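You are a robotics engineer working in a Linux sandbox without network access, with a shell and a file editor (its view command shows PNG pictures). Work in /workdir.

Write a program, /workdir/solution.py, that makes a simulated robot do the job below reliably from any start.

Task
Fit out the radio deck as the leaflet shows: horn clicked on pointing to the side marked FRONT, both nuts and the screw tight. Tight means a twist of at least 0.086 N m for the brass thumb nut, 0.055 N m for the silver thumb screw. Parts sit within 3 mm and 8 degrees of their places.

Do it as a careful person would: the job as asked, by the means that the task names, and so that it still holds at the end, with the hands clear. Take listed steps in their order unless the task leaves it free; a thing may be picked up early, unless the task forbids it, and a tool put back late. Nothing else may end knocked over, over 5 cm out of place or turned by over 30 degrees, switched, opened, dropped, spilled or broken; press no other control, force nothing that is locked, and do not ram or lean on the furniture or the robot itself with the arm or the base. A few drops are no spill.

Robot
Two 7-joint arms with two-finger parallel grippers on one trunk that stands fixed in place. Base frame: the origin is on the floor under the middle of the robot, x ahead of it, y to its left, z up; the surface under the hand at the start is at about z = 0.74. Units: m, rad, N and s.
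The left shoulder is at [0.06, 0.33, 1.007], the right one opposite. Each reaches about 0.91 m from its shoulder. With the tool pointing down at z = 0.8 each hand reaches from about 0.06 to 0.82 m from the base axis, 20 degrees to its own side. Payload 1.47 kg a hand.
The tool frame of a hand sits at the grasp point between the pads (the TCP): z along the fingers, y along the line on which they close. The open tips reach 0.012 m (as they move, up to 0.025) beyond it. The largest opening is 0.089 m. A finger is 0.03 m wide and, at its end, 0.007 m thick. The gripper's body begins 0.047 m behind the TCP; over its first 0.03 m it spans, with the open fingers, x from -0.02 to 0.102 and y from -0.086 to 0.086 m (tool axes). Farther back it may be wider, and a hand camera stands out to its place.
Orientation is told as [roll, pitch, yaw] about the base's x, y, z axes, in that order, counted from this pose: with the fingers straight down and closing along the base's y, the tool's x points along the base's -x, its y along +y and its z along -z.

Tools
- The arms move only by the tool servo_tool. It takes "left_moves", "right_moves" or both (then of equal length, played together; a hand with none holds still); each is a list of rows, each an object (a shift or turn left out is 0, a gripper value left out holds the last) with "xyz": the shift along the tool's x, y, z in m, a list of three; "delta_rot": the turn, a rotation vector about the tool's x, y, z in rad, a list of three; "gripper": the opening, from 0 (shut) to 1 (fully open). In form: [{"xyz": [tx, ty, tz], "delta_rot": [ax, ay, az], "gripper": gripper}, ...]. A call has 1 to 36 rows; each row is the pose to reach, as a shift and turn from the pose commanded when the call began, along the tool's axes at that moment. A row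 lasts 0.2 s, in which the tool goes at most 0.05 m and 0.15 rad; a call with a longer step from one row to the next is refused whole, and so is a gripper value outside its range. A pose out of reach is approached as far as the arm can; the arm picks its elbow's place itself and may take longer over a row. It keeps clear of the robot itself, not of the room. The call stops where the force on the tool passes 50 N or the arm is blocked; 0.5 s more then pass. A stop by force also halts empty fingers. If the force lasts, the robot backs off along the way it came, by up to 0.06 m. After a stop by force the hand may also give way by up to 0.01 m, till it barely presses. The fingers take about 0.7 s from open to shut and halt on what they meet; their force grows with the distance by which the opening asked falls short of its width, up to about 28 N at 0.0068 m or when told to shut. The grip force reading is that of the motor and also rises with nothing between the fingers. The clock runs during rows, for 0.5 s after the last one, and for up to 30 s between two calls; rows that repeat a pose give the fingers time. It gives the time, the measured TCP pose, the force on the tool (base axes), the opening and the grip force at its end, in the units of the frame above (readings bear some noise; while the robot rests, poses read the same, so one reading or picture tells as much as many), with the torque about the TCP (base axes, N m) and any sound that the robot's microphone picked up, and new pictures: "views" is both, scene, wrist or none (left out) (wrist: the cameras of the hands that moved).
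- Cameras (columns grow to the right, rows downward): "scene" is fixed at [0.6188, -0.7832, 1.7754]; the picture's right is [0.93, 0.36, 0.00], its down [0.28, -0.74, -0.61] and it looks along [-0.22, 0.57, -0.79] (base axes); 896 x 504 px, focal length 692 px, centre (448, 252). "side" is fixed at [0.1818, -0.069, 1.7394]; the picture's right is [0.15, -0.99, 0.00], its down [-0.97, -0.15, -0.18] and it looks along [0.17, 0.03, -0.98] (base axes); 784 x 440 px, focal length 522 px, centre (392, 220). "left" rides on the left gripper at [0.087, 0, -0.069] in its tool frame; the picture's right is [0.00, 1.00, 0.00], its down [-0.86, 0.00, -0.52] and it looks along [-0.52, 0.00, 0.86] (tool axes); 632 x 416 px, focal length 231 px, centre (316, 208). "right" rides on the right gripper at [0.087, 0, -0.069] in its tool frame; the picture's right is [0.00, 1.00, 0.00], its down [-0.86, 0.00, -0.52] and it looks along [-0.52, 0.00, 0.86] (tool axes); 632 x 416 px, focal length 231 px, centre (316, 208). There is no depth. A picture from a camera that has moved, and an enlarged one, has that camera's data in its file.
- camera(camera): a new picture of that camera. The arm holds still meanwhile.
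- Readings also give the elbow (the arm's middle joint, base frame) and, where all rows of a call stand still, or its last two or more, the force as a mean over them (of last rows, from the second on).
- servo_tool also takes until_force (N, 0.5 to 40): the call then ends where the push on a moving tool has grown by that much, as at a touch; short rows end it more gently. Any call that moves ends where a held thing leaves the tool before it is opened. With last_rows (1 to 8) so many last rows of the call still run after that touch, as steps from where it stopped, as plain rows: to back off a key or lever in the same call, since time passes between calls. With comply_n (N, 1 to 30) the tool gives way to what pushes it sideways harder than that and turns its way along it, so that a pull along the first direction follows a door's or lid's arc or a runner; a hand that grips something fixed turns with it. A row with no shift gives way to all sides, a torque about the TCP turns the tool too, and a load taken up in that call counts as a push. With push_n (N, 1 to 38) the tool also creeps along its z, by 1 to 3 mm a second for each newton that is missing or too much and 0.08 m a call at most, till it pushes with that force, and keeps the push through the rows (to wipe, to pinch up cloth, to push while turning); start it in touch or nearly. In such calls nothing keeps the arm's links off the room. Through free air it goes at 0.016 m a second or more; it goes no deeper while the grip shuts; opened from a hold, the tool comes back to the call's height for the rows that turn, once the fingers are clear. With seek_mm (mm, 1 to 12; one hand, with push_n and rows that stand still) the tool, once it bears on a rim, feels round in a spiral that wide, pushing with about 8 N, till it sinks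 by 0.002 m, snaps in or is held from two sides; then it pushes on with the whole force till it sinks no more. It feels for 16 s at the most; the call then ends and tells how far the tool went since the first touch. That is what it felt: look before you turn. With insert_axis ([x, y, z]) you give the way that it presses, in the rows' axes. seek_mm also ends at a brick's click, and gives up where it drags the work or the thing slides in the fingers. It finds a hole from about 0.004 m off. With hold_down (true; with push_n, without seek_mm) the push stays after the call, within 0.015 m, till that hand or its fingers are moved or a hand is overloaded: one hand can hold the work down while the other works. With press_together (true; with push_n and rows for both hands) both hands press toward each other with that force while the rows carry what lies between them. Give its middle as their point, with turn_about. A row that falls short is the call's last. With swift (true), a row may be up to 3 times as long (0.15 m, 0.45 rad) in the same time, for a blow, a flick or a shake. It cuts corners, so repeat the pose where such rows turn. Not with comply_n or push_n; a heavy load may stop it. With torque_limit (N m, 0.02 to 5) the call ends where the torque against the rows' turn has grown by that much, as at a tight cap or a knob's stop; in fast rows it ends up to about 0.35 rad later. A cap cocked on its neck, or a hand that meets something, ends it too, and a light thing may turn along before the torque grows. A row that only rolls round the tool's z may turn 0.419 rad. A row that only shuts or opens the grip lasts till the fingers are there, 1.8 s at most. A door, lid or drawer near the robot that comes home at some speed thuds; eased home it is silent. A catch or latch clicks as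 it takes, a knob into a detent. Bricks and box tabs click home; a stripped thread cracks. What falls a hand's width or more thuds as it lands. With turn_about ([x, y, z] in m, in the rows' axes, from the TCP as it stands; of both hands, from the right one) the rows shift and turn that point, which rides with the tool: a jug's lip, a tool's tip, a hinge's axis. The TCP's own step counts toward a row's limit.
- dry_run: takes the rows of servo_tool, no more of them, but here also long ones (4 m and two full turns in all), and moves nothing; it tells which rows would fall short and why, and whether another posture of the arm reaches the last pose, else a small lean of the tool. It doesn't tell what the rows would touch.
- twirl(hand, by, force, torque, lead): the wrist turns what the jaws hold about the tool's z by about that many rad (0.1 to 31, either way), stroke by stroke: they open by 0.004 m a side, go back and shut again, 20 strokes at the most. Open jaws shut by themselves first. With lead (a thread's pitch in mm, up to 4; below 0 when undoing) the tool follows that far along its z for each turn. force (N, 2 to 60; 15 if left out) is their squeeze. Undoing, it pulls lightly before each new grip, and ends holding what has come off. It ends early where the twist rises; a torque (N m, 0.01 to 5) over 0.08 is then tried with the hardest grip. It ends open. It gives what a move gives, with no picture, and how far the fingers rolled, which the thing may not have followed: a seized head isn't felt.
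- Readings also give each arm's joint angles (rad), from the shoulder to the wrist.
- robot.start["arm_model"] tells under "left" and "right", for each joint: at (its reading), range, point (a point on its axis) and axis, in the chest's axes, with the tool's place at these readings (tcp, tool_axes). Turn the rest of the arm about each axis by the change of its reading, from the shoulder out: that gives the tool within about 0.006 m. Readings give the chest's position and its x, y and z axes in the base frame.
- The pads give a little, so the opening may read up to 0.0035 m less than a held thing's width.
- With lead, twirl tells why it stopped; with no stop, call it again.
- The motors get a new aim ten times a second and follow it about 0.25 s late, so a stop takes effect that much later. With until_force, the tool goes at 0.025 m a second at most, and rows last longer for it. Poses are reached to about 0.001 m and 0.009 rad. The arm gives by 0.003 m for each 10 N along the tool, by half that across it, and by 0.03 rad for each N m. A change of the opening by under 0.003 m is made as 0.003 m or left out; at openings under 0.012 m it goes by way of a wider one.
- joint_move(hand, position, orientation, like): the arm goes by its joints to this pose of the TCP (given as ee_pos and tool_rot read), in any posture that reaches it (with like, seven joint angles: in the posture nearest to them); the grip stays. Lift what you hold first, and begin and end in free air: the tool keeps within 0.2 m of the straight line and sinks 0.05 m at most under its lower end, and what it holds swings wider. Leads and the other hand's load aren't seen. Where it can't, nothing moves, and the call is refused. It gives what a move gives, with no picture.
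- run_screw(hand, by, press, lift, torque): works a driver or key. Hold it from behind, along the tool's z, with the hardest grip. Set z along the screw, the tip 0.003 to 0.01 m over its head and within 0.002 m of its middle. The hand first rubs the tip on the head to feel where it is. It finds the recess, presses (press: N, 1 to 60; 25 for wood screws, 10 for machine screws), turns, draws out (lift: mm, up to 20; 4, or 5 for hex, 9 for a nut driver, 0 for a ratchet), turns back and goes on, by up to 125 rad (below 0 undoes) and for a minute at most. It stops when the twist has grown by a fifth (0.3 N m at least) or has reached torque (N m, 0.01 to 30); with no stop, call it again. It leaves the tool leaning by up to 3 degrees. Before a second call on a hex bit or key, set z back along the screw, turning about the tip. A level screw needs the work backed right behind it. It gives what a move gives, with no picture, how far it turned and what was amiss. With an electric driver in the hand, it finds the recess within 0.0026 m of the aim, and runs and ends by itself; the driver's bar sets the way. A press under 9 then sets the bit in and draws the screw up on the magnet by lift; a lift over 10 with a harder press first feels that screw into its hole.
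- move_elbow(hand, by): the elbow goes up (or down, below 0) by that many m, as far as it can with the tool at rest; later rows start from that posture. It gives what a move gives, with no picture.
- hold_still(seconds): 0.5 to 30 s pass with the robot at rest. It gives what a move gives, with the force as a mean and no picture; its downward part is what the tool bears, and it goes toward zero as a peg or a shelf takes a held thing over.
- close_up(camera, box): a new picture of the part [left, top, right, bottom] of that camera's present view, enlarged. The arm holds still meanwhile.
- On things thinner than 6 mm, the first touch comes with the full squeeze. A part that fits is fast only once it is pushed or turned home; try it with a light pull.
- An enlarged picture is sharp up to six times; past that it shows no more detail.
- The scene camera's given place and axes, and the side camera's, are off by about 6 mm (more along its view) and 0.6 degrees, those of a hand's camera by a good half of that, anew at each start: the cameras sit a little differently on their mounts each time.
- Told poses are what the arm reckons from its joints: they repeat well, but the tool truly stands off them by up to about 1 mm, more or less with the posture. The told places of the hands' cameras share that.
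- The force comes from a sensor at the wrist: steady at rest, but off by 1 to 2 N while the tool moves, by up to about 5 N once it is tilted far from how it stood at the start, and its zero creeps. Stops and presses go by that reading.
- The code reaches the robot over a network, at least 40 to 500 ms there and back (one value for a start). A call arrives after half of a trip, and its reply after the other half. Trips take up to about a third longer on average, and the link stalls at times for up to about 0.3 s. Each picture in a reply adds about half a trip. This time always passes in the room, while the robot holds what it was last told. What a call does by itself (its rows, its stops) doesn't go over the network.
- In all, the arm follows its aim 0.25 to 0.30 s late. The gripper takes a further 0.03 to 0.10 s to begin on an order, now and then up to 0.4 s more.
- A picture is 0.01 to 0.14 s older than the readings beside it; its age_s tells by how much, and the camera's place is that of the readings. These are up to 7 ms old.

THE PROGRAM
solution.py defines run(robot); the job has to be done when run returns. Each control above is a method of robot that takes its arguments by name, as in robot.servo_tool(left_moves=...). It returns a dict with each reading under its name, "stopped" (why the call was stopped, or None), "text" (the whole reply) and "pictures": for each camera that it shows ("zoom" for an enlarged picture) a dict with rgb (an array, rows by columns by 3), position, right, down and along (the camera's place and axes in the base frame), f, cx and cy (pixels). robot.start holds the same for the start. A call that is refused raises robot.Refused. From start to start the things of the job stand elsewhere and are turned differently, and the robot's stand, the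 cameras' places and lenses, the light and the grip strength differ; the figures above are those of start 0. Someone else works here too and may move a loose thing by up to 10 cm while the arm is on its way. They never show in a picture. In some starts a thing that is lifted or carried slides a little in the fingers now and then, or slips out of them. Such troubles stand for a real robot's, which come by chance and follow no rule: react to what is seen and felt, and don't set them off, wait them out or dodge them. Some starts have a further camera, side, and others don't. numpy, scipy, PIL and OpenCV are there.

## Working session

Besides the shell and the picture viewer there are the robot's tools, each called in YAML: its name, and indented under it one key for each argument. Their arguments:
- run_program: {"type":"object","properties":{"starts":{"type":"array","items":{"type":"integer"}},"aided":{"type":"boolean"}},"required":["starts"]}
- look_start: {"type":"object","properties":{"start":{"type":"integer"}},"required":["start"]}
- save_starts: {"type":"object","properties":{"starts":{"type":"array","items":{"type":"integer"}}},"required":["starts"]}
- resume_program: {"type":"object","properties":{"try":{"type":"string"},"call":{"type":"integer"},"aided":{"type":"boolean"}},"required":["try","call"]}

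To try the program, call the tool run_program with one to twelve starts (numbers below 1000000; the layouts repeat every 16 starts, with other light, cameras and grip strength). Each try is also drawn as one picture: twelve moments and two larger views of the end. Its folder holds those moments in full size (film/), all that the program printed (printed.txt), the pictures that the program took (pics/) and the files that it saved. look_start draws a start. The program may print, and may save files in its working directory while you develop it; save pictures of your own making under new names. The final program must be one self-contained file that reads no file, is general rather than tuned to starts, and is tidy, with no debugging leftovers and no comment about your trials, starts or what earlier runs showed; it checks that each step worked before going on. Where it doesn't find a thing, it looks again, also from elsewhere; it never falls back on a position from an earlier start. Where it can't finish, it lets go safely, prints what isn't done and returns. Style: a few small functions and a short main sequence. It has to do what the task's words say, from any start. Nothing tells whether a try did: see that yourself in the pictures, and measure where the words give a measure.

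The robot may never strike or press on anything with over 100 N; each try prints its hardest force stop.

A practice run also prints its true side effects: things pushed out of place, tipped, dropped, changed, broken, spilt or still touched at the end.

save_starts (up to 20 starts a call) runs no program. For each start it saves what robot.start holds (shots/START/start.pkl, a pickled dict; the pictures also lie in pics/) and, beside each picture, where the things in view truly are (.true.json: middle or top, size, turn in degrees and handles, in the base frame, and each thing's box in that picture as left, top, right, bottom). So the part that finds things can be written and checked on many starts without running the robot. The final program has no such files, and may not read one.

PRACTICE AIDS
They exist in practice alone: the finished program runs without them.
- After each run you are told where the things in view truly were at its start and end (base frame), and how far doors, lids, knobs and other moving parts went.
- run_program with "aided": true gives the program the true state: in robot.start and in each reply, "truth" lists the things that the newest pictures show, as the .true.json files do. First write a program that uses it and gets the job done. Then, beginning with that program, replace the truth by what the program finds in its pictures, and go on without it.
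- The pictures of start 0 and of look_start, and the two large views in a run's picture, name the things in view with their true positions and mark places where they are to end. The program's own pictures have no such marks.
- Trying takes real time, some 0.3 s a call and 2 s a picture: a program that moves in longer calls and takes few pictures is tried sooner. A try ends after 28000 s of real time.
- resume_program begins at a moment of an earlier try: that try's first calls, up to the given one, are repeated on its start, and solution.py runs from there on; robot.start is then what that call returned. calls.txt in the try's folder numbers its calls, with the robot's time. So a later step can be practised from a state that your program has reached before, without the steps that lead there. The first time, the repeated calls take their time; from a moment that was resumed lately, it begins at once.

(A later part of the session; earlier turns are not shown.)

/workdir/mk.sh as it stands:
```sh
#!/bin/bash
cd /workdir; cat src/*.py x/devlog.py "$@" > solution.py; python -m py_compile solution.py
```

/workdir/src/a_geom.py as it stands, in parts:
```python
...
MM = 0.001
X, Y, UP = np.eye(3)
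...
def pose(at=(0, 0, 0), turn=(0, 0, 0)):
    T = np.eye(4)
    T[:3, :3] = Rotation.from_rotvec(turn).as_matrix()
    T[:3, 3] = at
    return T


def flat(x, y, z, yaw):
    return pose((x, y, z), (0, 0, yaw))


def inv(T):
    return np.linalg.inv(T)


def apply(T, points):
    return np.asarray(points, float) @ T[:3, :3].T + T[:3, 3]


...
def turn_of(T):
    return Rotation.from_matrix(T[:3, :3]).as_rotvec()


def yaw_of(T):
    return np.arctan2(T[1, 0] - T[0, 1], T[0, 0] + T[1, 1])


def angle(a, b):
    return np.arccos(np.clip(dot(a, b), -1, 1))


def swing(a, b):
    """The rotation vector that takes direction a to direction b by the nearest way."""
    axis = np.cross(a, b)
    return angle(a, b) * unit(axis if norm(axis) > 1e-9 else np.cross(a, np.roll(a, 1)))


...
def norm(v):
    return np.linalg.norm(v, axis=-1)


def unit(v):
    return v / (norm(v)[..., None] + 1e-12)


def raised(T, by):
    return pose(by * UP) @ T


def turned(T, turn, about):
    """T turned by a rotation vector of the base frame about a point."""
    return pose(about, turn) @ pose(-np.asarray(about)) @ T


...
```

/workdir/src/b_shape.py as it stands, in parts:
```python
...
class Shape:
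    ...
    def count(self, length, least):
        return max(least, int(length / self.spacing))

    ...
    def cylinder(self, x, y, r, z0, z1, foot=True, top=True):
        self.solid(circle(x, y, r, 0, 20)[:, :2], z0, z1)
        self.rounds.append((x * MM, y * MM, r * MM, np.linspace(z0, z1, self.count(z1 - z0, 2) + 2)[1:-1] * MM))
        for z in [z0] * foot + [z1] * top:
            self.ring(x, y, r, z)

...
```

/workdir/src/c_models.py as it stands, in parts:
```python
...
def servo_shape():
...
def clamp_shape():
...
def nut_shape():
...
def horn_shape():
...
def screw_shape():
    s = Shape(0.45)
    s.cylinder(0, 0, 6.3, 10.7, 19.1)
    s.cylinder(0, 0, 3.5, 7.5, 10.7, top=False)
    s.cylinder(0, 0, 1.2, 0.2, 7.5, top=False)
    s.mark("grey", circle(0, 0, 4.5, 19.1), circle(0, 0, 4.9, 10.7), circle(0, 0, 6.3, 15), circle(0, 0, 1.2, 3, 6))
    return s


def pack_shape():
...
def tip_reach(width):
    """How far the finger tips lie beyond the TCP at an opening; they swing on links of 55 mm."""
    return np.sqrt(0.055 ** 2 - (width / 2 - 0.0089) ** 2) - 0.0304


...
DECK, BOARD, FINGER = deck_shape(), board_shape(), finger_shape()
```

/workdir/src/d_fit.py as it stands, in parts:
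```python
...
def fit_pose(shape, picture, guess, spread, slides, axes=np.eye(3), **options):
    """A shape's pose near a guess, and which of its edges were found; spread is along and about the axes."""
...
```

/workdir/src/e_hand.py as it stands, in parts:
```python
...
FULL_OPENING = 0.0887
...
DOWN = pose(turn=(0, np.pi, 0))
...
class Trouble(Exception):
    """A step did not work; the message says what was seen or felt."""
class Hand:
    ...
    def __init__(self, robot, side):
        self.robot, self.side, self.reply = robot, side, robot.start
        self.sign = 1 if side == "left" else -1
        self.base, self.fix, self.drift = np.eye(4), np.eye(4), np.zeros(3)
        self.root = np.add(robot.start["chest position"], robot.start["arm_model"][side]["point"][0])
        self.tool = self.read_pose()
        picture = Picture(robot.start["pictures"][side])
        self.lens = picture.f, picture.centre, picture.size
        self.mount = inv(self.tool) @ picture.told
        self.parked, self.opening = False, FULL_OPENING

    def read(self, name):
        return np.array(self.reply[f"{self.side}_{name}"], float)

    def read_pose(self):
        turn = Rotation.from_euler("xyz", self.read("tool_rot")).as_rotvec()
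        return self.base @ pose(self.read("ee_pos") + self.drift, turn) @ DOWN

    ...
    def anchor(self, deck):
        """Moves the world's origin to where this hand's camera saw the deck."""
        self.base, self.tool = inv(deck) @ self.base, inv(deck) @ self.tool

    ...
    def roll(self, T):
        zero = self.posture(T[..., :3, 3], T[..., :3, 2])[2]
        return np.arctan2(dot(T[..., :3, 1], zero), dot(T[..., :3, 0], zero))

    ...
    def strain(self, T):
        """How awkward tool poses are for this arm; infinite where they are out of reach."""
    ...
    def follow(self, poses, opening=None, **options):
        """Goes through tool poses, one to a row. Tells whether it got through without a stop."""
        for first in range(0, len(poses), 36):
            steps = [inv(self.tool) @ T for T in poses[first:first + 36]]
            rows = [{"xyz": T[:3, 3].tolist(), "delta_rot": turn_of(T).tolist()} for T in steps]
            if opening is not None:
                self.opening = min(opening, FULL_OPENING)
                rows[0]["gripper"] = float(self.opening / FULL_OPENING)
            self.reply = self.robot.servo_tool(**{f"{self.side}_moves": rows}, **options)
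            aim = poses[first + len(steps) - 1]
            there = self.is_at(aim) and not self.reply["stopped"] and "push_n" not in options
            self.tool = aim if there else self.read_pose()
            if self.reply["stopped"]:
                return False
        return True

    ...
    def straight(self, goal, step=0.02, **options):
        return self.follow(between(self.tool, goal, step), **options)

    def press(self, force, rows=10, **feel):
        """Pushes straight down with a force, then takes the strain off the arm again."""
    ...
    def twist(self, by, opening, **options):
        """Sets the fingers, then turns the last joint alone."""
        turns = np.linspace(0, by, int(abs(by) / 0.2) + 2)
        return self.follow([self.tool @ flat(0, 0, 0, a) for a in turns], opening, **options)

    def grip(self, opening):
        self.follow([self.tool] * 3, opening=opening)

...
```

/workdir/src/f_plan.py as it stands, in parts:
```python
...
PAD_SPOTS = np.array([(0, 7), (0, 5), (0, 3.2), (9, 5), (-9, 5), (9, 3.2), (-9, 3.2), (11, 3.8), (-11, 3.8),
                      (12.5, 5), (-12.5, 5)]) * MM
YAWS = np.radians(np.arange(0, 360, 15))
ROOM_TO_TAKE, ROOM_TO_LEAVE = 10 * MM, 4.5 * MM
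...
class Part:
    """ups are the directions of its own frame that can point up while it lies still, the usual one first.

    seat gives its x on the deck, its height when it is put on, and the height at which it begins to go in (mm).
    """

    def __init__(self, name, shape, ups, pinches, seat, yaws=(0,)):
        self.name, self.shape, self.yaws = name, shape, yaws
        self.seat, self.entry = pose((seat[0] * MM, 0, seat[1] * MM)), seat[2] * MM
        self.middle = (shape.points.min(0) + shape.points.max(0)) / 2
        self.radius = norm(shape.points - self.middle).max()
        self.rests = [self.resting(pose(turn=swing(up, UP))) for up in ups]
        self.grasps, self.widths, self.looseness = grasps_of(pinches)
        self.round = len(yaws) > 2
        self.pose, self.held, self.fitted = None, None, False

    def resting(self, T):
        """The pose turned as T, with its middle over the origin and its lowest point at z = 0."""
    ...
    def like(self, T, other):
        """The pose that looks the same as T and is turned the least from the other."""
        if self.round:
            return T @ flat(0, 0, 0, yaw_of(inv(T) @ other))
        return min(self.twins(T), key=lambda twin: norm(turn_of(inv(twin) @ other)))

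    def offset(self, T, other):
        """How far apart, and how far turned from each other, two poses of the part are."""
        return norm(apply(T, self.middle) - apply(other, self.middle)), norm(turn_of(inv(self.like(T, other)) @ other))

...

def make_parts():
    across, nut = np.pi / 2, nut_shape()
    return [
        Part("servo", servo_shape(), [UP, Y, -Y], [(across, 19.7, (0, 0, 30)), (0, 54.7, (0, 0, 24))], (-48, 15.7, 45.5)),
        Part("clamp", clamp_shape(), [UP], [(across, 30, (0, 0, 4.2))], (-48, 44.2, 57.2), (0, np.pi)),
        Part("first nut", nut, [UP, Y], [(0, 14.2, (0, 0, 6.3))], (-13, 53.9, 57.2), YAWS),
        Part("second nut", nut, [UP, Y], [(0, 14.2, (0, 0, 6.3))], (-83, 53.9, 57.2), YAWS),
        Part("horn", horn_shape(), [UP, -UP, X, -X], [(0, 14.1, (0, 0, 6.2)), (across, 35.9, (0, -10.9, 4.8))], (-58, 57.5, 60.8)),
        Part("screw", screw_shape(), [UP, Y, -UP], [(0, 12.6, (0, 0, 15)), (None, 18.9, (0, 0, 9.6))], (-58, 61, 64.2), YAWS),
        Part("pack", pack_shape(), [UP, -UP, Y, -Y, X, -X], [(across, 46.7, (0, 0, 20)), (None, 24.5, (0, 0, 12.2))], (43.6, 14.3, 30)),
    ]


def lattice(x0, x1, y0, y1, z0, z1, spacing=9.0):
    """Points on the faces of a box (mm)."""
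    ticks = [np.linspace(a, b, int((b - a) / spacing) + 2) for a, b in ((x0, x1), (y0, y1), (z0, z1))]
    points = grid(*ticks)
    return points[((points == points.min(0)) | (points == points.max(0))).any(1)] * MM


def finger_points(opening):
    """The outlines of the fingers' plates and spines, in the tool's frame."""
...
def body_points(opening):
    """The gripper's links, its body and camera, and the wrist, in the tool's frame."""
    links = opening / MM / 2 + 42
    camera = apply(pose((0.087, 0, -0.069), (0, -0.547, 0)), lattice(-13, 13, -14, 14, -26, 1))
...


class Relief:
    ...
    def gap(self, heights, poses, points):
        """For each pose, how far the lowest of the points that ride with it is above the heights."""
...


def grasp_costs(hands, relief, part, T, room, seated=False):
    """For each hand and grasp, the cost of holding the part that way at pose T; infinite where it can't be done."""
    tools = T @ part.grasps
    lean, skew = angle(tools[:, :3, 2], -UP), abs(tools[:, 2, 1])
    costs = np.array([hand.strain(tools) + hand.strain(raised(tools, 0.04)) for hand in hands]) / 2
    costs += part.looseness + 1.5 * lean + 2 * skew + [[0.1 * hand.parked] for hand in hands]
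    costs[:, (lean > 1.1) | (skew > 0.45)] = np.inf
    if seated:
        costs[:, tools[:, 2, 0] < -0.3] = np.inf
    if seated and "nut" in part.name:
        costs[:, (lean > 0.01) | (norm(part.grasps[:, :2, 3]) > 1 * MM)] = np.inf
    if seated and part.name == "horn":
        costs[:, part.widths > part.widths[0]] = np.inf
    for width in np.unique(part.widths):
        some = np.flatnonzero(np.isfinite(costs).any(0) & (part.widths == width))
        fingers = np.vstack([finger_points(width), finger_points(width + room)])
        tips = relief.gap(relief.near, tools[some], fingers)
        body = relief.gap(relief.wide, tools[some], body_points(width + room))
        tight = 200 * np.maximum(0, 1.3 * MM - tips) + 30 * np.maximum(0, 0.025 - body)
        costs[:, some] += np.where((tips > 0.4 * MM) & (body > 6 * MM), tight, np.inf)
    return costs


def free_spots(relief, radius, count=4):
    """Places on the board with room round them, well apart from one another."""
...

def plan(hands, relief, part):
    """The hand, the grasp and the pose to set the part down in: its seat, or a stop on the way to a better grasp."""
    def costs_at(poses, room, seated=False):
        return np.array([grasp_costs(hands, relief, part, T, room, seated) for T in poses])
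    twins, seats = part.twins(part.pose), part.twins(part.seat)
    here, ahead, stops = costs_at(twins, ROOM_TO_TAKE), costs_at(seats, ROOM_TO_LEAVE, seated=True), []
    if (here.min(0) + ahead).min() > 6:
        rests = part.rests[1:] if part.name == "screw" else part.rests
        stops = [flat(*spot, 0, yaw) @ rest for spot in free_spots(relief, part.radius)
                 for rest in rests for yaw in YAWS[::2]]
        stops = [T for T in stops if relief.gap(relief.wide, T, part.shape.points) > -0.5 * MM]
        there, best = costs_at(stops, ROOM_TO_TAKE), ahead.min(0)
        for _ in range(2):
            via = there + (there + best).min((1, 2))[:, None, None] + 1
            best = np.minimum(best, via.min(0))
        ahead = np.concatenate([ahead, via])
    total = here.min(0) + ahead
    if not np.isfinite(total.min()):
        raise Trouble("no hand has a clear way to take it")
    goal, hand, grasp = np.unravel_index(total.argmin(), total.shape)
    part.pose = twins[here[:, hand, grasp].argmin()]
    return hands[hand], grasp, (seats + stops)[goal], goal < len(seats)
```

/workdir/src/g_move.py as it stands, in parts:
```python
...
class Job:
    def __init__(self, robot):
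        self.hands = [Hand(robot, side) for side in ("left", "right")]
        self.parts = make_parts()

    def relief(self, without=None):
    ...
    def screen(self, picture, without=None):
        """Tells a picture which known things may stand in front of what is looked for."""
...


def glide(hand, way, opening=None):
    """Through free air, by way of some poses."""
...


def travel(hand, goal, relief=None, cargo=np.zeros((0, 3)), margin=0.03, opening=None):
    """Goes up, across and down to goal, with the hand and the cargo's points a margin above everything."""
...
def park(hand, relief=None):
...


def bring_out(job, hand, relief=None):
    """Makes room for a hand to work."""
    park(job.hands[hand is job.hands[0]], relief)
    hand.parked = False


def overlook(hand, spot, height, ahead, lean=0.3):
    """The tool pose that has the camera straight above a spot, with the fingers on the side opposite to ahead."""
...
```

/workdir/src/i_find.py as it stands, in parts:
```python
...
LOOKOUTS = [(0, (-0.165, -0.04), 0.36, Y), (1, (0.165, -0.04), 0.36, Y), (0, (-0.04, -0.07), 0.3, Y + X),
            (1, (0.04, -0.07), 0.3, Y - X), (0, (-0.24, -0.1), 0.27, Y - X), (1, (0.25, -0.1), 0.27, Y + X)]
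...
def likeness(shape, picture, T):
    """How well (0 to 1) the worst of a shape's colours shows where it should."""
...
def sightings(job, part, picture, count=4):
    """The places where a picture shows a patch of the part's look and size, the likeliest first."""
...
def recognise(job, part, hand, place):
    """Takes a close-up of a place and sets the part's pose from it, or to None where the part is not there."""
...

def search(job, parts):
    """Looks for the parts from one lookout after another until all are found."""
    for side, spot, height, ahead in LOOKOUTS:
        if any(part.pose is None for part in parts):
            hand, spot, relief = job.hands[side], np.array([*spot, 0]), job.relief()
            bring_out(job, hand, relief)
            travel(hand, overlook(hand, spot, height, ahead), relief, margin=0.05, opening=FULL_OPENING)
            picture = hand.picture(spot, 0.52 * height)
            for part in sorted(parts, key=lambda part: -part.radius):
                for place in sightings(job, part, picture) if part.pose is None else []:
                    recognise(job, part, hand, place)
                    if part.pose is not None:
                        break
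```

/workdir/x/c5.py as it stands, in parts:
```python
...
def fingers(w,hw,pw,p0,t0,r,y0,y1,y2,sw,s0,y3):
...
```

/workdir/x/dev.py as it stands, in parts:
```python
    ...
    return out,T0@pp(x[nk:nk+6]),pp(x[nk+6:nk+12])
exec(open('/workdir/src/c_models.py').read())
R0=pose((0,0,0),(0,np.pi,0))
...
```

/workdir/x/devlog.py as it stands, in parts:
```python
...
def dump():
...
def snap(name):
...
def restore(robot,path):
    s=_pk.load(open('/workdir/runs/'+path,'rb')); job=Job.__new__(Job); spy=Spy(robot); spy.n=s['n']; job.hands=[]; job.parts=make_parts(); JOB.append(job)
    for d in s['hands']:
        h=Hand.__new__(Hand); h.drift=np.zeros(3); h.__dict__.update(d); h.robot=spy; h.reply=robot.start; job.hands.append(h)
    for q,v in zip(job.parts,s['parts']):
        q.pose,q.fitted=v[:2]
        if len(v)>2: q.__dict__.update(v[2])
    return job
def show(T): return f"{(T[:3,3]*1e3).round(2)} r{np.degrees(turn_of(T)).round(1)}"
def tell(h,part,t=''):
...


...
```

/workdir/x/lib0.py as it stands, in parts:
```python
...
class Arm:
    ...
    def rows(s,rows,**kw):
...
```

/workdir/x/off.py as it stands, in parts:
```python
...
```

```bash
cd /workdir; cp -r src /tmp/src_026
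python - <<'EOF'
import re
def sub(path, a, b, n=1):
    s=open(path).read()
    assert s.count(a)>=1, (path,a)
    open(path,'w').write(s.replace(a,b) if n==0 else s.replace(a,b,n))
sub('src/c_models.py','''    s.cylinder(0, 0, 6.3, 10.7, 19.1)
''','''    s.cylinder(0, 0, 6.3, 10.7, 18.6)
    s.cylinder(0, 0, 5.77, 18.6, 19.1, foot=False)
''')
sub('src/f_plan.py','''    seat gives its x on the deck, its height when it is put on, and the height at which it begins to go in (mm).
    """

    def __init__(self, name, shape, ups, pinches, seat, yaws=(0,)):
        self.name, self.shape, self.yaws = name, shape, yaws
        self.seat, self.entry = pose((seat[0] * MM, 0, seat[1] * MM)), seat[2] * MM
''','''    x is its place on the deck. levels are its heights (mm): where it begins to go in, where it is surely in,
    where it is let go, and where it ends.
    """

    def __init__(self, name, shape, ups, pinches, x, levels, yaws=(0,)):
        self.name, self.shape, self.yaws = name, shape, yaws
        self.entry, self.inside, self.level, self.home = np.array(levels) * MM
        self.seat = pose((x * MM, 0, self.level))
''')
sub('src/f_plan.py','''        self.pose, self.held, self.fitted = None, None, False
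''','''        self.pose, self.held, self.seated, self.misses = None, None, False, []
''')
s=open('src/f_plan.py').read()
a=s.index('def make_parts'); b=s.index('def lattice')
s=s[:a]+'''def make_parts():
    across = np.pi / 2
    servo = Part("servo", servo_shape(), [UP, Y, -Y], [(across, 19.7, (0, 0, 30)), (0, 54.7, (0, 0, 24))],
                 -48, (45.5, 19.2, 15.7, 15.7))
    clamp = Part("clamp", clamp_shape(), [UP], [(across, 30, (0, 0, 4.2))], -48, (57.2, 47.2, 44.2, 44.2), (0, np.pi))
    nuts = [Part(name, nut_shape(), [UP, Y], [(0, 14.2, (0, 0, 6.3))], x, (57.2, 54.9, 53.9, 49.2), YAWS)
            for name, x in (("first nut", -13), ("second nut", -83))]
    horn = Part("horn", horn_shape(), [UP, -UP, X, -X], [(0, 14.1, (0, 0, 6.2)), (across, 35.9, (0, -10.9, 4.8))],
                -58, (60.8, 59.2, 57.5, 56.3))
    screw = Part("screw", screw_shape(), [UP, Y, -UP], [(0, 12.6, (0, 0, 15)), (None, 18.9, (0, 0, 9.6))],
                 -58, (64, 62, 61, 56.1), YAWS)
    pack = Part("pack", pack_shape(), [UP, -UP, Y, -Y, X, -X], [(across, 46.7, (0, 0, 20)), (None, 24.5, (0, 0, 12.2))],
                43.6, (30, 18, 14.3, 14.3))
    return [servo, clamp, *nuts, horn, screw, pack]


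'''+s[b:]
a=s.index('def plan(')
s=s[:a]+'''def stops_for(part, relief, rests):
    """Poses in which the part could be set down on the board."""
    stops = [flat(*spot, 0, yaw) @ rest for spot in free_spots(relief, part.radius) for rest in rests for yaw in YAWS[::2]]
    return [T for T in stops if relief.gap(relief.wide, T, part.shape.points) > -0.5 * MM]


def plan(hands, relief, part):
    """The hand, the grasp and the pose to set the part down in: its seat, or a stop on the way to a better grasp."""
    def costs_at(poses, room, seated=False):
        return np.array([grasp_costs(hands, relief, part, T, room, seated) for T in poses])
    twins, seats = part.twins(part.pose), part.twins(part.seat)
    here, ahead, stops = costs_at(twins, ROOM_TO_TAKE), costs_at(seats, ROOM_TO_LEAVE, seated=True), []
    if (here.min(0) + ahead).min() > 6:
        stops = stops_for(part, relief, part.rests[1:] if part.name == "screw" else part.rests)
        there, best = costs_at(stops, ROOM_TO_TAKE), ahead.min(0)
        for _ in range(2):
            via = there + (there + best).min((1, 2))[:, None, None] + 1
            best = np.minimum(best, via.min(0))
        ahead = np.concatenate([ahead, via])
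    total = here.min(0) + ahead
    if not np.isfinite(total.min()):
        raise Trouble("no hand has a clear way to take it")
    goal, hand, grasp = np.unravel_index(total.argmin(), total.shape)
    part.pose = twins[here[:, hand, grasp].argmin()]
    return hands[hand], grasp, (seats + stops)[goal], goal < len(seats)
'''
s=s.replace('''    costs[:, (lean > 1.1) | (skew > 0.45)] = np.inf
''','''    for miss in part.misses:
        costs += 1.5 * (abs(tools - miss)[:, :3] < (0.3, 0.3, 0.3, 0.02)).all((1, 2))
    costs[:, (lean > 1.1) | (skew > 0.45)] = np.inf
''')
open('src/f_plan.py','w').write(s)

sub('src/g_move.py','''        self.parts = make_parts()
''','''        self.hand, self.parts, self.looks = self.hands[0], make_parts(), []
''')
sub('src/g_move.py','''    hand.parked = False
''','''    job.hand, hand.parked = hand, False
''')
s=open('src/i_find.py').read()
a=s.index('def search(')
s=s[:a]+'''def search(job, parts, near):
    """Looks for the parts from one lookout after another until all are found, from fresh and near ones first."""
    def effort(k):
        return job.looks.count(k) + 8 * norm(near[:2] - LOOKOUTS[k][1]) + (k > 1)
    for k in sorted(range(len(LOOKOUTS)), key=effort):
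        if any(part.pose is None for part in parts):
            side, spot, height, ahead = LOOKOUTS[k]
            hand, spot, relief = job.hands[side], np.array([*spot, 0]), job.relief()
            job.looks.append(k)
            bring_out(job, hand, relief)
            travel(hand, overlook(hand, spot, height, ahead), relief, margin=0.05, opening=FULL_OPENING)
            picture = hand.picture(spot, 0.52 * height)
            for part in sorted(parts, key=lambda part: -part.radius):
                for place in sightings(job, part, picture) if part.pose is None else []:
                    recognise(job, part, hand, place)
                    if part.pose is not None:
                        break
'''
open('src/i_find.py','w').write(s)
EOF
cat > src/j_carry.py <<'EOF'


# ---------------------------------------------------------------- taking, carrying and lining up

def backed(T, by):
    return T @ pose((0, 0, -by))


def above(part, tool):
    """The tool pose drawn back from a grasp until the finger tips are well clear of the part."""
    return backed(tool, tip_reach(0.02) - apply(inv(tool) @ part.pose, part.shape.points)[:, 2].min() + 0.016)


def viewpoint(hand, relief, part, tool, opening):
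    """The pose over a grasp to look from; more upright where the camera would be too low to judge distance."""
    points = np.vstack([finger_points(opening), body_points(opening)])
    for share in (1, 0.7, 0.4) if tool[2, 0] < -0.3 else ():
        T = above(part, turned(tool, share * swing(tool[:3, 2], -UP), part.place))
        if hand.strain(T) < 2 and relief.gap(relief.near, T, points) > 6 * MM:
            return T
    return above(part, tool)


def approach(job, part):
    """Brings a hand over the part, looking again until it lies where the plan has it."""
    for _ in range(7):
        if part.pose is None:
            search(job, [part], job.hand.tool[:3, 3])
        if part.pose is None:
            raise Trouble("it is nowhere to be seen")
        hand, grasp, goal, seated = plan(job.hands, job.relief(without=part), part)
        planned, relief, opening = part.pose, job.relief(), part.widths[grasp] + ROOM_TO_TAKE
        bring_out(job, hand, relief)
        travel(hand, viewpoint(hand, relief, part, planned @ part.grasps[grasp], opening), relief, opening=opening)
        recognise(job, part, hand, part.place)
        if part.pose is not None and np.less(part.offset(part.pose, planned), (0.004, 0.1)).all():
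            part.pose = part.like(part.pose, planned)
            return hand, grasp, goal, seated
    raise Trouble("it does not stay where it was seen")


def take(hand, part, grasp):
    """Goes down round the part, shuts the fingers and lifts it."""
    tool = part.pose @ part.grasps[grasp]
    start = above(part, tool)
    glide(hand, [start] * 2)
    if hand.straight(tool, 0.004, until_force=6):
        short = inv(hand.read_pose()) @ tool
        hand.grip(0)
        if -0.004 < hand.width - part.widths[grasp] < 0.003:
            part.grasp = grasp
            part.held = pose(short[:3, 3] * (1, 0, 1), turn_of(short) * Y) @ inv(part.grasps[grasp])
            hand.gripped = hand.width
            hand.straight(raised(hand.tool, 0.025), 0.006)
            return
        hand.grip(part.widths[grasp] + ROOM_TO_TAKE)
    part.misses.append(tool)
    hand.straight(start)
    raise Trouble("the fingers did not get round it")


def end_on(hand, part):
    """Whether the camera looks along the axis of a round part in the fingers, and so can't tell how deep it sits."""
    ray = unit(apply(part.held, part.middle) - hand.mount[:3, 3])
    return part.round and abs(ray @ part.held[:3, 2]) > 0.93


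def see_held(hand, part):
    """Finds how the part sits in the fingers. Tells whether it was made out."""
    picture = hand.picture(apply(hand.tool @ part.held, part.middle), part.radius + 0.005)
    guess = hand.tool @ part.held
    axes, spread = hand.tool[:3, :3], (0.002, 0.0004, 0.001, 0.01, 0.08, 0.02)
    if end_on(hand, part):
        axes, spread = guess[:3, :3], (0.002, 0.002, 0.00001, 0.0005, 0.0005, 0.001)
    T, found = fit_pose(part.shape, picture, guess, spread, (5, 2), axes)
    part.pose = part.like(T, guess) if found.mean() > 0.5 else guess
    part.held = inv(hand.tool) @ part.pose
    return found.mean() > 0.5


def check_held(hand, part):
    if not see_held(hand, part):
        raise Trouble("it is not in the fingers as it should be")


def see_deck(job, hand, point):
    """Anchors the hand afresh to the deck round a point."""
    picture = job.screen(hand.picture(point, 0.05), DECK)
    deck, found = fit_pose(DECK, picture, np.eye(4), (0.002, 0.002, 0.0005, 0.001, 0.001, 0.01), (4, 2))
    if found.mean() > 0.55:
        hand.anchor(deck)


def carry(job, hand, part, goal):
    travel(hand, goal @ inv(part.held), job.relief(without=part), apply(part.held, part.shape.points[::5]), 0.012)


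def line_up(job, hand, part, goal, tries):
    """Brings the held part to a pose over the deck, by eye."""
    for _ in range(tries):
        check_held(hand, part)
        see_deck(job, hand, goal[:3, 3])
        now = hand.tool @ part.held
        by = inv(now) @ part.like(goal, now)
        off = norm(apply(by, part.shape.points) - part.shape.points).max()
        if off < 0.6 * MM:
            return
        gain = 1 if off > 2 * MM else 0.6
        hand.straight(now @ pose(gain * by[:3, 3], gain * turn_of(by)) @ inv(part.held), 0.005)


def let_go(hand, part, room=ROOM_TO_LEAVE):
    part.pose, part.held, hand.gripped = hand.read_pose() @ part.held, None, 0
    hand.grip(hand.width + room)
    hand.straight(above(part, hand.tool), 0.008)


def set_down(job, hand, part, goal):
    carry(job, hand, part, raised(goal, 0.012))
    see_held(hand, part)
    hand.straight(raised(part.like(goal, part.pose), -0.004) @ inv(part.held), 0.002, until_force=3)
    let_go(hand, part, ROOM_TO_TAKE)


def fetch(job, part):
    """Gets the part into a grasp that suits its seat, setting it down on the way if need be."""
    for _ in range(5):
        hand, grasp, goal, seated = approach(job, part)
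        take(hand, part, grasp)
        check_held(hand, part)
        if seated:
            return hand, goal
        set_down(job, hand, part, goal)
    raise Trouble("no grasp was found that suits its seat")


def gauge(hand, part):
    """Touches the horn beside its hole with the screw's tip, to learn how far the screw stands out of the fingers."""
    start = hand.tool
    hand.straight(pose(-3.8 * MM * Y) @ start)
    if hand.straight(raised(hand.tool, -0.016), 0.0015, until_force=2):
        raise Trouble("its tip does not meet the horn")
    tip = hand.read_pose() @ part.held
    part.held = inv(hand.read_pose()) @ raised(tip, part.entry - tip[2, 3])
    hand.straight(raised(hand.tool, 0.003))


def insert(job, hand, part, seat):
    """Lowers the held part into its seat. Where it catches, the hand gives way sideways, feels round, and looks again."""
    def height():
        return (hand.read_pose() @ part.held)[2, 3]
    ready = raised(seat, part.entry + 1 * MM - seat[2, 3])
    carry(job, hand, part, raised(ready, 0.007))
    for _ in range(3):
        line_up(job, hand, part, raised(ready, 0.007), 1)
        if end_on(hand, part):
            gauge(hand, part)
        line_up(job, hand, part, ready, 4)
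        hand.straight(raised(hand.tool, seat[2, 3] - height() - 1.5 * MM), 0.002, until_force=3)
        for feel in ({"comply_n": 1}, {"seek_mm": 2}):
            if height() > part.inside:
                hand.press(5, **feel)
        check_held(hand, part)
        if height() < part.inside:
            return
        hand.straight(raised(hand.tool, ready[2, 3] + 0.007 - height()), 0.003)
    raise Trouble("it does not go in")


def measure(job, hand, part, level):
    """Sets the pose of a part that is expected in its seat at a level. Tells whether it was seen there."""
    guess = part.like(part.seat, part.pose)
    guess[2, 3] = level
    see_deck(job, hand, guess[:3, 3])
    picture = job.screen(hand.picture(apply(guess, part.middle), part.radius + 0.005), part)
    T, found = fit_pose(part.shape, picture, guess, (0.001, 0.001, 0.003, 0.02, 0.02, 0.1), (4, 2))
    seen = found.mean() > 0.55 and likeness(part.shape, picture, T) > 0.15
    part.pose = T if seen else guess
    return seen
EOF
python - <<'EOF'
def sub(path, a, b):
    s=open(path).read(); assert a in s,(path,a); open(path,'w').write(s.replace(a,b,1))
sub('/workdir/src/e_hand.py','''        self.parked, self.opening = False, FULL_OPENING
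''','''        self.parked, self.gripped = False, 0
''')
sub('/workdir/src/e_hand.py','''                self.opening = min(opening, FULL_OPENING)
                rows[0]["gripper"] = float(self.opening / FULL_OPENING)
''','''                rows[0]["gripper"] = float(min(1, opening / FULL_OPENING))
''')
sub('/workdir/src/e_hand.py','''            if self.reply["stopped"]:
                return False
''','''            if self.width < self.gripped - 3 * MM:
                self.gripped = 0
                raise Trouble("it slipped in the fingers")
            if self.reply["stopped"]:
                return False
''')
sub('/workdir/src/f_plan.py','''self.pose, self.held, self.seated, self.misses = None, None, False, []''','''self.pose, self.grasp, self.held, self.seated, self.misses = None, None, None, False, []''')
EOF
grep -n "\.opening\|fitted" src/*.py x/devlog.py
```

```text
src/i_find.py:63:    """A fitted pose put right by the knowledge that the part lies on something."""
x/devlog.py:13:             parts=[(q.name,q.pose,q.fitted) for q in JOB[0].parts] if JOB else None)
x/devlog.py:46:    _pk.dump(dict(n=j.hands[0].robot.n,hands=[{k:v for k,v in h.__dict__.items() if k not in('robot','reply')} for h in j.hands],parts=[(q.pose,q.fitted,dict(held=getattr(q,'held',None))) for q in j.parts]),open(f'snap_{name}.pkl','wb'))
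x/devlog.py:59:        q.pose,q.fitted=v[:2]
```

```bash
cd /workdir; cat > src/k_fit.py <<'EOF'


# ---------------------------------------------------------------- the steps of the leaflet

def check_seat(job, hand, part, level):
    """Makes sure by eye that a part sits in its seat, rightly turned and no higher than a level."""
    seen = measure(job, hand, part, level) or measure(job, hand, part, part.level - 1 * MM)
    shift, turn = part.pose[:3, 3] - part.seat[:3, 3], turn_of(inv(part.like(part.seat, part.pose)) @ part.pose)
    part.seated = seen and norm(shift[:2]) < 2.5 * MM and shift[2] < 1.7 * MM and (abs(turn) < (0.2, 0.2, 0.07)).all()
    if not part.seated:
        raise Trouble("it does not sit in its seat")
    if part.pose[2, 3] > level + 1.7 * MM:
        raise Trouble("it is not all the way down")


def put_on(job, part):
    hand, seat = fetch(job, part)
    insert(job, hand, part, seat)
    let_go(hand, part)
    check_seat(job, hand, part, part.level)


def stand_over(job, part, tips, opening, yaws):
    """Brings the handier arm upright over a seat. Returns it, and its pose with the finger tips at a height."""
    relief = job.relief()
    stands = [flat(*part.seat[:2, 3], tips + tip_reach(opening), yaw) @ DOWN for yaw in yaws]
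    hand, stand = min(((hand, T) for hand in job.hands for T in stands),
                      key=lambda pair: 0.5 * pair[0].parked + pair[0].strain(pair[1]) + 0.2 * abs(pair[0].roll(pair[1])))
    bring_out(job, hand, relief)
    travel(hand, raised(stand, 0.022), relief, margin=0.006, opening=max(opening, 0.018))
    see_deck(job, hand, part.place)
    return hand, stand


def click_on(job, horn):
    """Presses on the horn's hub with the shut fingers, harder and harder until it snaps onto the spline."""
    hand, stand = stand_over(job, horn, 0.068, 0, YAWS)
    hand.grip(0)
    hand.straight(stand, 0.005)
    hand.straight(raised(stand, -0.008), 0.002, until_force=2)
    snapped = any("snap" in hand.press(force, comply_n=1) for force in (12, 22, 28, 34))
    top = hand.tool[2, 3] - tip_reach(0)
    glide(hand, [raised(stand, 0.02)])
    hand.grip(0.025)
    check_seat(job, hand, horn, horn.home)
    if not snapped and top > horn.entry + 3.2 * MM:
        horn.seated = False
        raise Trouble("it does not click on")


def tighten(job, part, tips, sweep, twist):
    """Turns a nut or the screw home, in strokes of sweep with the finger tips at a height, until twist is felt."""
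    opening = part.widths[0] + 0.005
    hand, stand = stand_over(job, part, tips, opening, YAWS if sweep > 1 else (0, np.pi))
    if not hand.straight(stand, 0.003, until_force=5):
        raise Trouble("the fingers do not get round it")
    felt = 0
    for _ in range(int(70 / sweep)):
        hand.twist(-sweep / 2 - yaw_of(inv(stand) @ hand.tool), opening)
        felt = 0 if hand.twist(sweep, 0, torque_limit=twist) else felt + 1
        if felt == 2 or hand.width < opening - 0.008:
            break
    hand.twist(-yaw_of(inv(stand) @ hand.tool), opening)
    hand.straight(raised(stand, 0.022))
    check_seat(job, hand, part, part.home)
    if felt < 2:
        raise Trouble("it does not come tight")
EOF
python - <<'EOF'
p='/workdir/x/devlog.py'; s=open(p).read()
s=s.replace("(q.name,q.pose,q.fitted)","(q.name,q.pose,q.seated)").replace("(q.pose,q.fitted,dict(held=getattr(q,'held',None)))","(q.pose,q.seated,dict(held=q.held,grasp=q.grasp,seat=q.seat))").replace("q.pose,q.fitted=v[:2]","q.pose,q.seated=v[:2]")
s=s.replace("h.drift=np.zeros(3); h.__dict__","h.drift=np.zeros(3); h.gripped=0; h.__dict__").replace("    return job\ndef show","    job.looks=[0,1]; job.hand=min(job.hands,key=lambda h:h.parked)\n    return job\ndef show")
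s+='''
_ms=measure
def measure(job,hand,part,level):
    r=_ms(job,hand,part,level); tell(hand,part,f'measure {r}'); return r
_tk=take
def take(hand,part,grasp):
    tell(hand,part,f'take {hand.side} lean{np.degrees(angle((part.pose@part.grasps[grasp])[:3,2],-UP)):.0f} spot{PAD_SPOTS[grasp%len(PAD_SPOTS)]*1e3}'); _tk(hand,part,grasp)
'''
open(p,'w').write(s)
EOF
cat > x/e9.py <<'EOF'
def run(robot):
    job=restore(robot,'024_start0/snap_horn.pkl'); hand=job.hands[1]
    try:
        horn=job.parts[4]; part=job.parts[5]; part.seat[:2,3]=horn.pose[:2,3]
        hand,seat=fetch(job,part); print(part.name,hand.side,'held',show(part.held),hand.width); snap('held_screw')
        insert(job,hand,part,seat); tell(hand,part,'in'); print('held',show(part.held)); snap('in_screw')
        let_go(hand,part); check_seat(job,hand,part,part.level); snap('on_screw')
        t0=_time.time(); tighten(job,part,.0655,2.6,.075); print('real',_time.time()-t0)
        measure(job,job.hand,horn,horn.home); snap('screw')
        part=job.parts[6]; put_on(job,part); snap('pack')
        for h in job.hands: park(h,job.relief())
    finally: dump()
EOF
./mk.sh x/e9.py
```

```text
(no output)
```

resume_program:
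  try: "024_start0"
  call: 404
  aided: true

```text
start 0: the program ran to its end; ended at 957 s after 109 calls; force stops 0; side effects: none; picture: runs/027_start0/film.png
truly, at the start (base frame, m): new steering servo middle [0.325, -0.147, 0.766], turned -177.0 degrees; blue servo clamp middle [0.505, 0.166, 0.76], turned -90.0 degrees; yellow hard pack middle [0.55, -0.174, 0.762], turned 82.0 degrees; brass thumb nut middle [0.415, 0.22, 0.754], turned -90.0 degrees; brass thumb nut middle [0.414, 0.149, 0.754], turned 91.0 degrees; red servo horn middle [0.511, 0.085, 0.754], turned -90.0 degrees; silver thumb screw middle [0.398, -0.248, 0.756], turned 48.0 degrees; radio deck middle [0.46, -0.05, 0.778], turned -90.0 degrees; green parts board middle [0.46, -0.05, 0.749], turned -90.0 degrees; yellow tool chest middle [0.455, 0.365, 0.764], turned -90.0 degrees; radio deck leaflet middle [0.697, -0.101, 0.873], turned -90.0 degrees; beige tent roll middle [0.362, 0.37, 0.761], turned -90.0 degrees; white cool box lid middle [0.535, 0.38, 0.757], turned -90.0 degrees; red fire extinguisher middle [0.46, 0.435, 0.774], turned -90.0 degrees; green jerry can middle [0.375, 0.448, 0.774], turned -90.0 degrees
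truly, at the end (base frame, m): new steering servo middle [0.459, -0.001, 0.788], turned -90.0 degrees; blue servo clamp middle [0.459, -0.001, 0.797], turned -90.0 degrees; yellow hard pack middle [0.459, -0.091, 0.78], turned -89.0 degrees; brass thumb nut middle [0.459, -0.036, 0.804], turned -107.0 degrees; brass thumb nut middle [0.458, 0.034, 0.804], turned 92.0 degrees; red servo horn middle [0.447, 0.009, 0.81], turned -90.0 degrees; silver thumb screw middle [0.458, 0.009, 0.817], turned -74.0 degrees; red jerry can middle [0.375, 0.5, 0.774], turned -90.0 degrees; green jerry can middle [0.375, 0.448, 0.774], turned -90.0 degrees; white gas bottle middle [0.46, 0.498, 0.772], turned -90.0 degrees; red fire extinguisher middle [0.46, 0.435, 0.774], turned -90.0 degrees; beige tent roll middle [0.362, 0.37, 0.761], turned -90.0 degrees; yellow tool chest middle [0.455, 0.365, 0.764], turned -90.0 degrees; roof rack middle [0.45, 0.671, 0.785], turned -90.0 degrees; blue cool box middle [0.535, 0.48, 0.765], turned -90.0 degrees; beige parts board middle [0.45, 0.67, 0.749], turned -90.0 degrees
 est [204.8  -56.3    6.24] r[ 85.4 -33.5 -33.5] | true-est [-0.4  0.8 -0.3] yaw 138 tilt 90
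    until_force [411] t 781.1 tool [189.4 -72.7  28.9] F [0.  0.5 0.3] T [ 0.05  0.03 -0.04] w 0.022 
screw right held [ 0.48 -0.   32.25] r[-100.9  100.9  -41.7] 0.012
SNAP held_screw call 414
    until_force [423] t 798.9 part [-58.4  -3.9  64. ] F [0.4 0.  0. ] T [-0.01  0.07 -0.05] w 0.012 stopped in row 8 (right hand): touch
    until_force [433] t 804.2 part [-58.    0.3  59.6] F [ 0.4 -0.1 -0.2] T [ 0.    0.08 -0.05] w 0.012 stopped in row 3 (right hand): touch
in [434] screw est [-58.66  -0.07  59.76] r[  0.2   0.3 -75.2] | true-est [ 0.3  0.6 -0.6] yaw 26 tilt 0
held [ 0.73  0.15 32.46] r[-100.9  100.9  -41.7]
SNAP in_screw call 434
measure True [438] screw est [-57.75  -0.01  60.32] r[ -0.2  -0.2 -75.2] | true-est [-0.3  1.1 -1.3] yaw 26 tilt 0
SNAP on_screw call 438
    until_force [444] t 818.8 tool [-58.   -0.8  89.6] F [ 0.3  0.3 -0.1] T [-0.03  0.06 -0.04] w 0.0192 
   [464 t897.2] servo_tool stopped=stopped in row 13 (right hand): the torque grew by the amount asked; the commanded pose is now the measured one
    torque_limit [464] t 897.2 tool [-58.   -0.3  89.9] F [-0.1  0.3  0.2] T [-0.04  0.06 -0.12] w 0.012 stopped in row 13 (right hand): the torque grew by the amount asked
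   [466 t901.5] servo_tool stopped=stopped in row 3 (right hand): the torque grew by the amount asked; the commanded pose is now the measured one
    torque_limit [466] t 901.5 tool [-58.   -0.5  89.7] F [ 0.1  0.8 -0.1] T [-0.06  0.02 -0.13] w 0.012 stopped in row 3 (right hand): the torque grew by the amount asked
measure True [470] screw est [-58.03  -0.29  56.91] r[ -0.1   0.3 -75.2] | true-est [-1.6 -0.1  0.4] yaw 15 tilt 0
real 164.0110263824463
measure True [472] horn est [-58.06  -0.16  56.27] r[ 0.   0.2 -0.1] | true-est [-0.7 -0.2 -0.1] yaw -1 tilt 0
SNAP screw call 472
take right lean0 spot[0. 5.] [477] pack est [126.04  89.13  -0.36] r[  0.   -0.  171.7] | true-est [-0.6  1.5 -0. ] yaw 171 tilt 0
    until_force [479] t 919.3 tool [126.2  88.4  36.7] F [ 0.2  0.5 -0.1] T [-0.07  0.03 -0.04] w 0.0573 
    until_force [502] t 941.2 part [43.7 -0.1 29.3] F [-0.1  0.3 -2.1] T [-0.03 -0.01 -0.03] w 0.0473 stopped in row 4 (right hand): touch
    push_n,comply_n [503] t 943.9 part [43.3 -0.7 17.8] F [1.3 1.2 1.8] T [-0.05  0.06  0.  ] w 0.0473 
measure True [509] pack est [45.17 -0.03 15.11] r[-0.3 -1.5 -0.2] | true-est [-3.1 -0.   2.3] yaw 0 tilt 0
SNAP pack call 509
```

View /workdir/runs/027_start0/film.png

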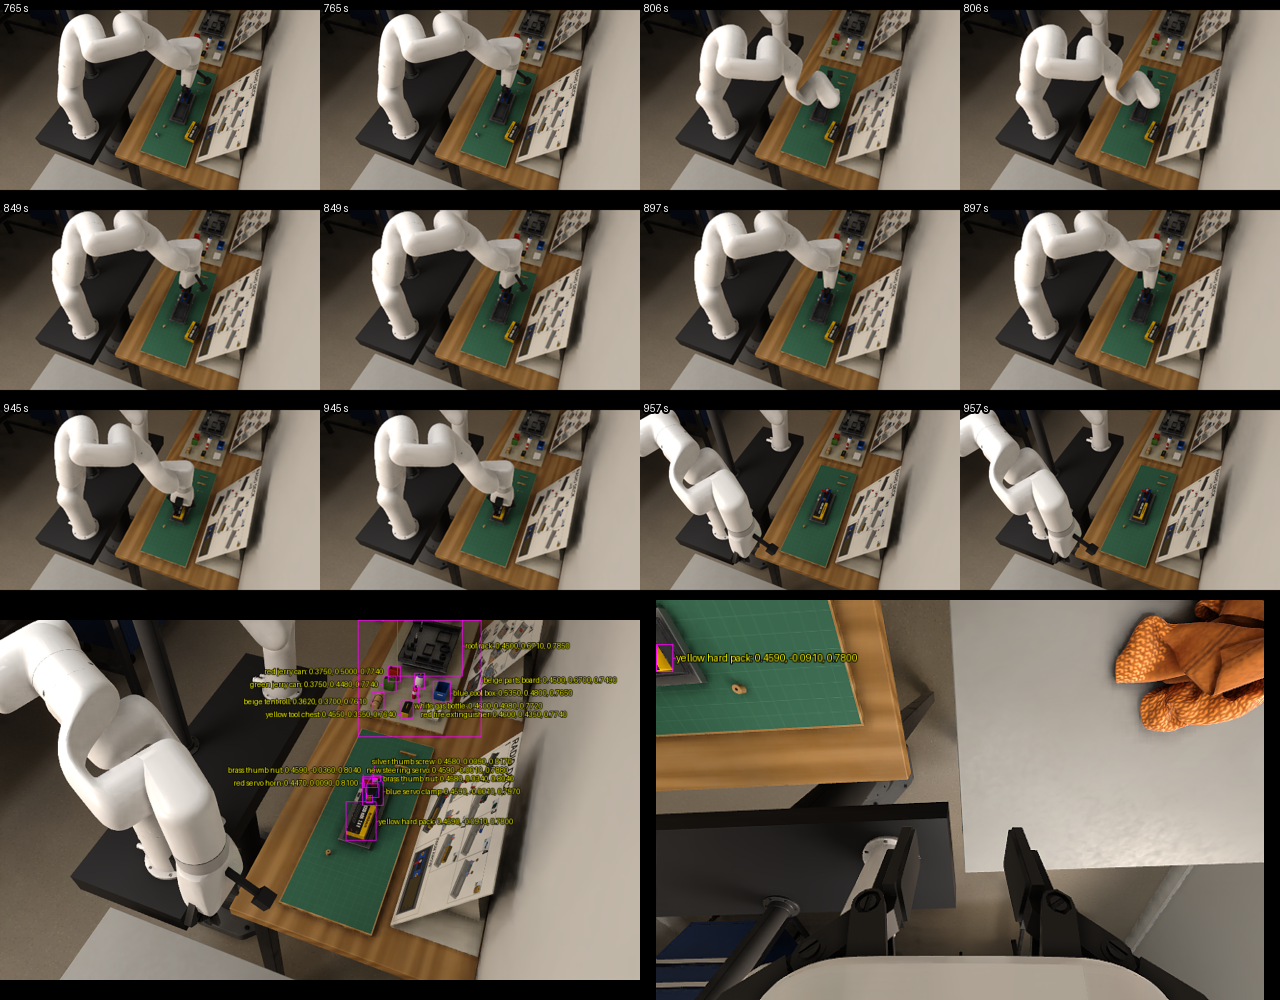

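```bash
cd /workdir; python x/m.py 027 list; sed -n 495,510p runs/027_start0/calls.txt | cut -c1-250
```

```text
0:recognise 1:see_held 2:see_held 3:see_deck 4:see_held 5:see_deck 6:see_held 7:see_deck 8:see_held 9:see_deck 10:see_held 11:see_deck 12:measure 13:see_deck 14:see_deck 15:measure 16:see_deck 17:measure 18:recognise 19:see_held 20:see_held 21:see_deck 22:see_held 23:see_deck 24:see_held 25:see_deck 26:see_held 27:see_deck 28:see_held 29:see_deck 30:see_held 31:see_deck 32:measure
495 937.3 s servo_tool
496 937.5 s close_up
497 937.7 s close_up
498 938.7 s servo_tool
499 938.8 s close_up
500 939.0 s close_up
501 940.0 s servo_tool
502 941.2 s servo_tool
503 943.9 s servo_tool
504 944.9 s servo_tool
505 944.9 s close_up
506 946.5 s servo_tool
507 947.9 s servo_tool
508 948.0 s close_up
509 948.2 s close_up
510 950.3 s servo_tool
```

```bash
cd /workdir; python x/m.py 027 19,28,29,30,31,32 2 900
```

```text
(no output)
```

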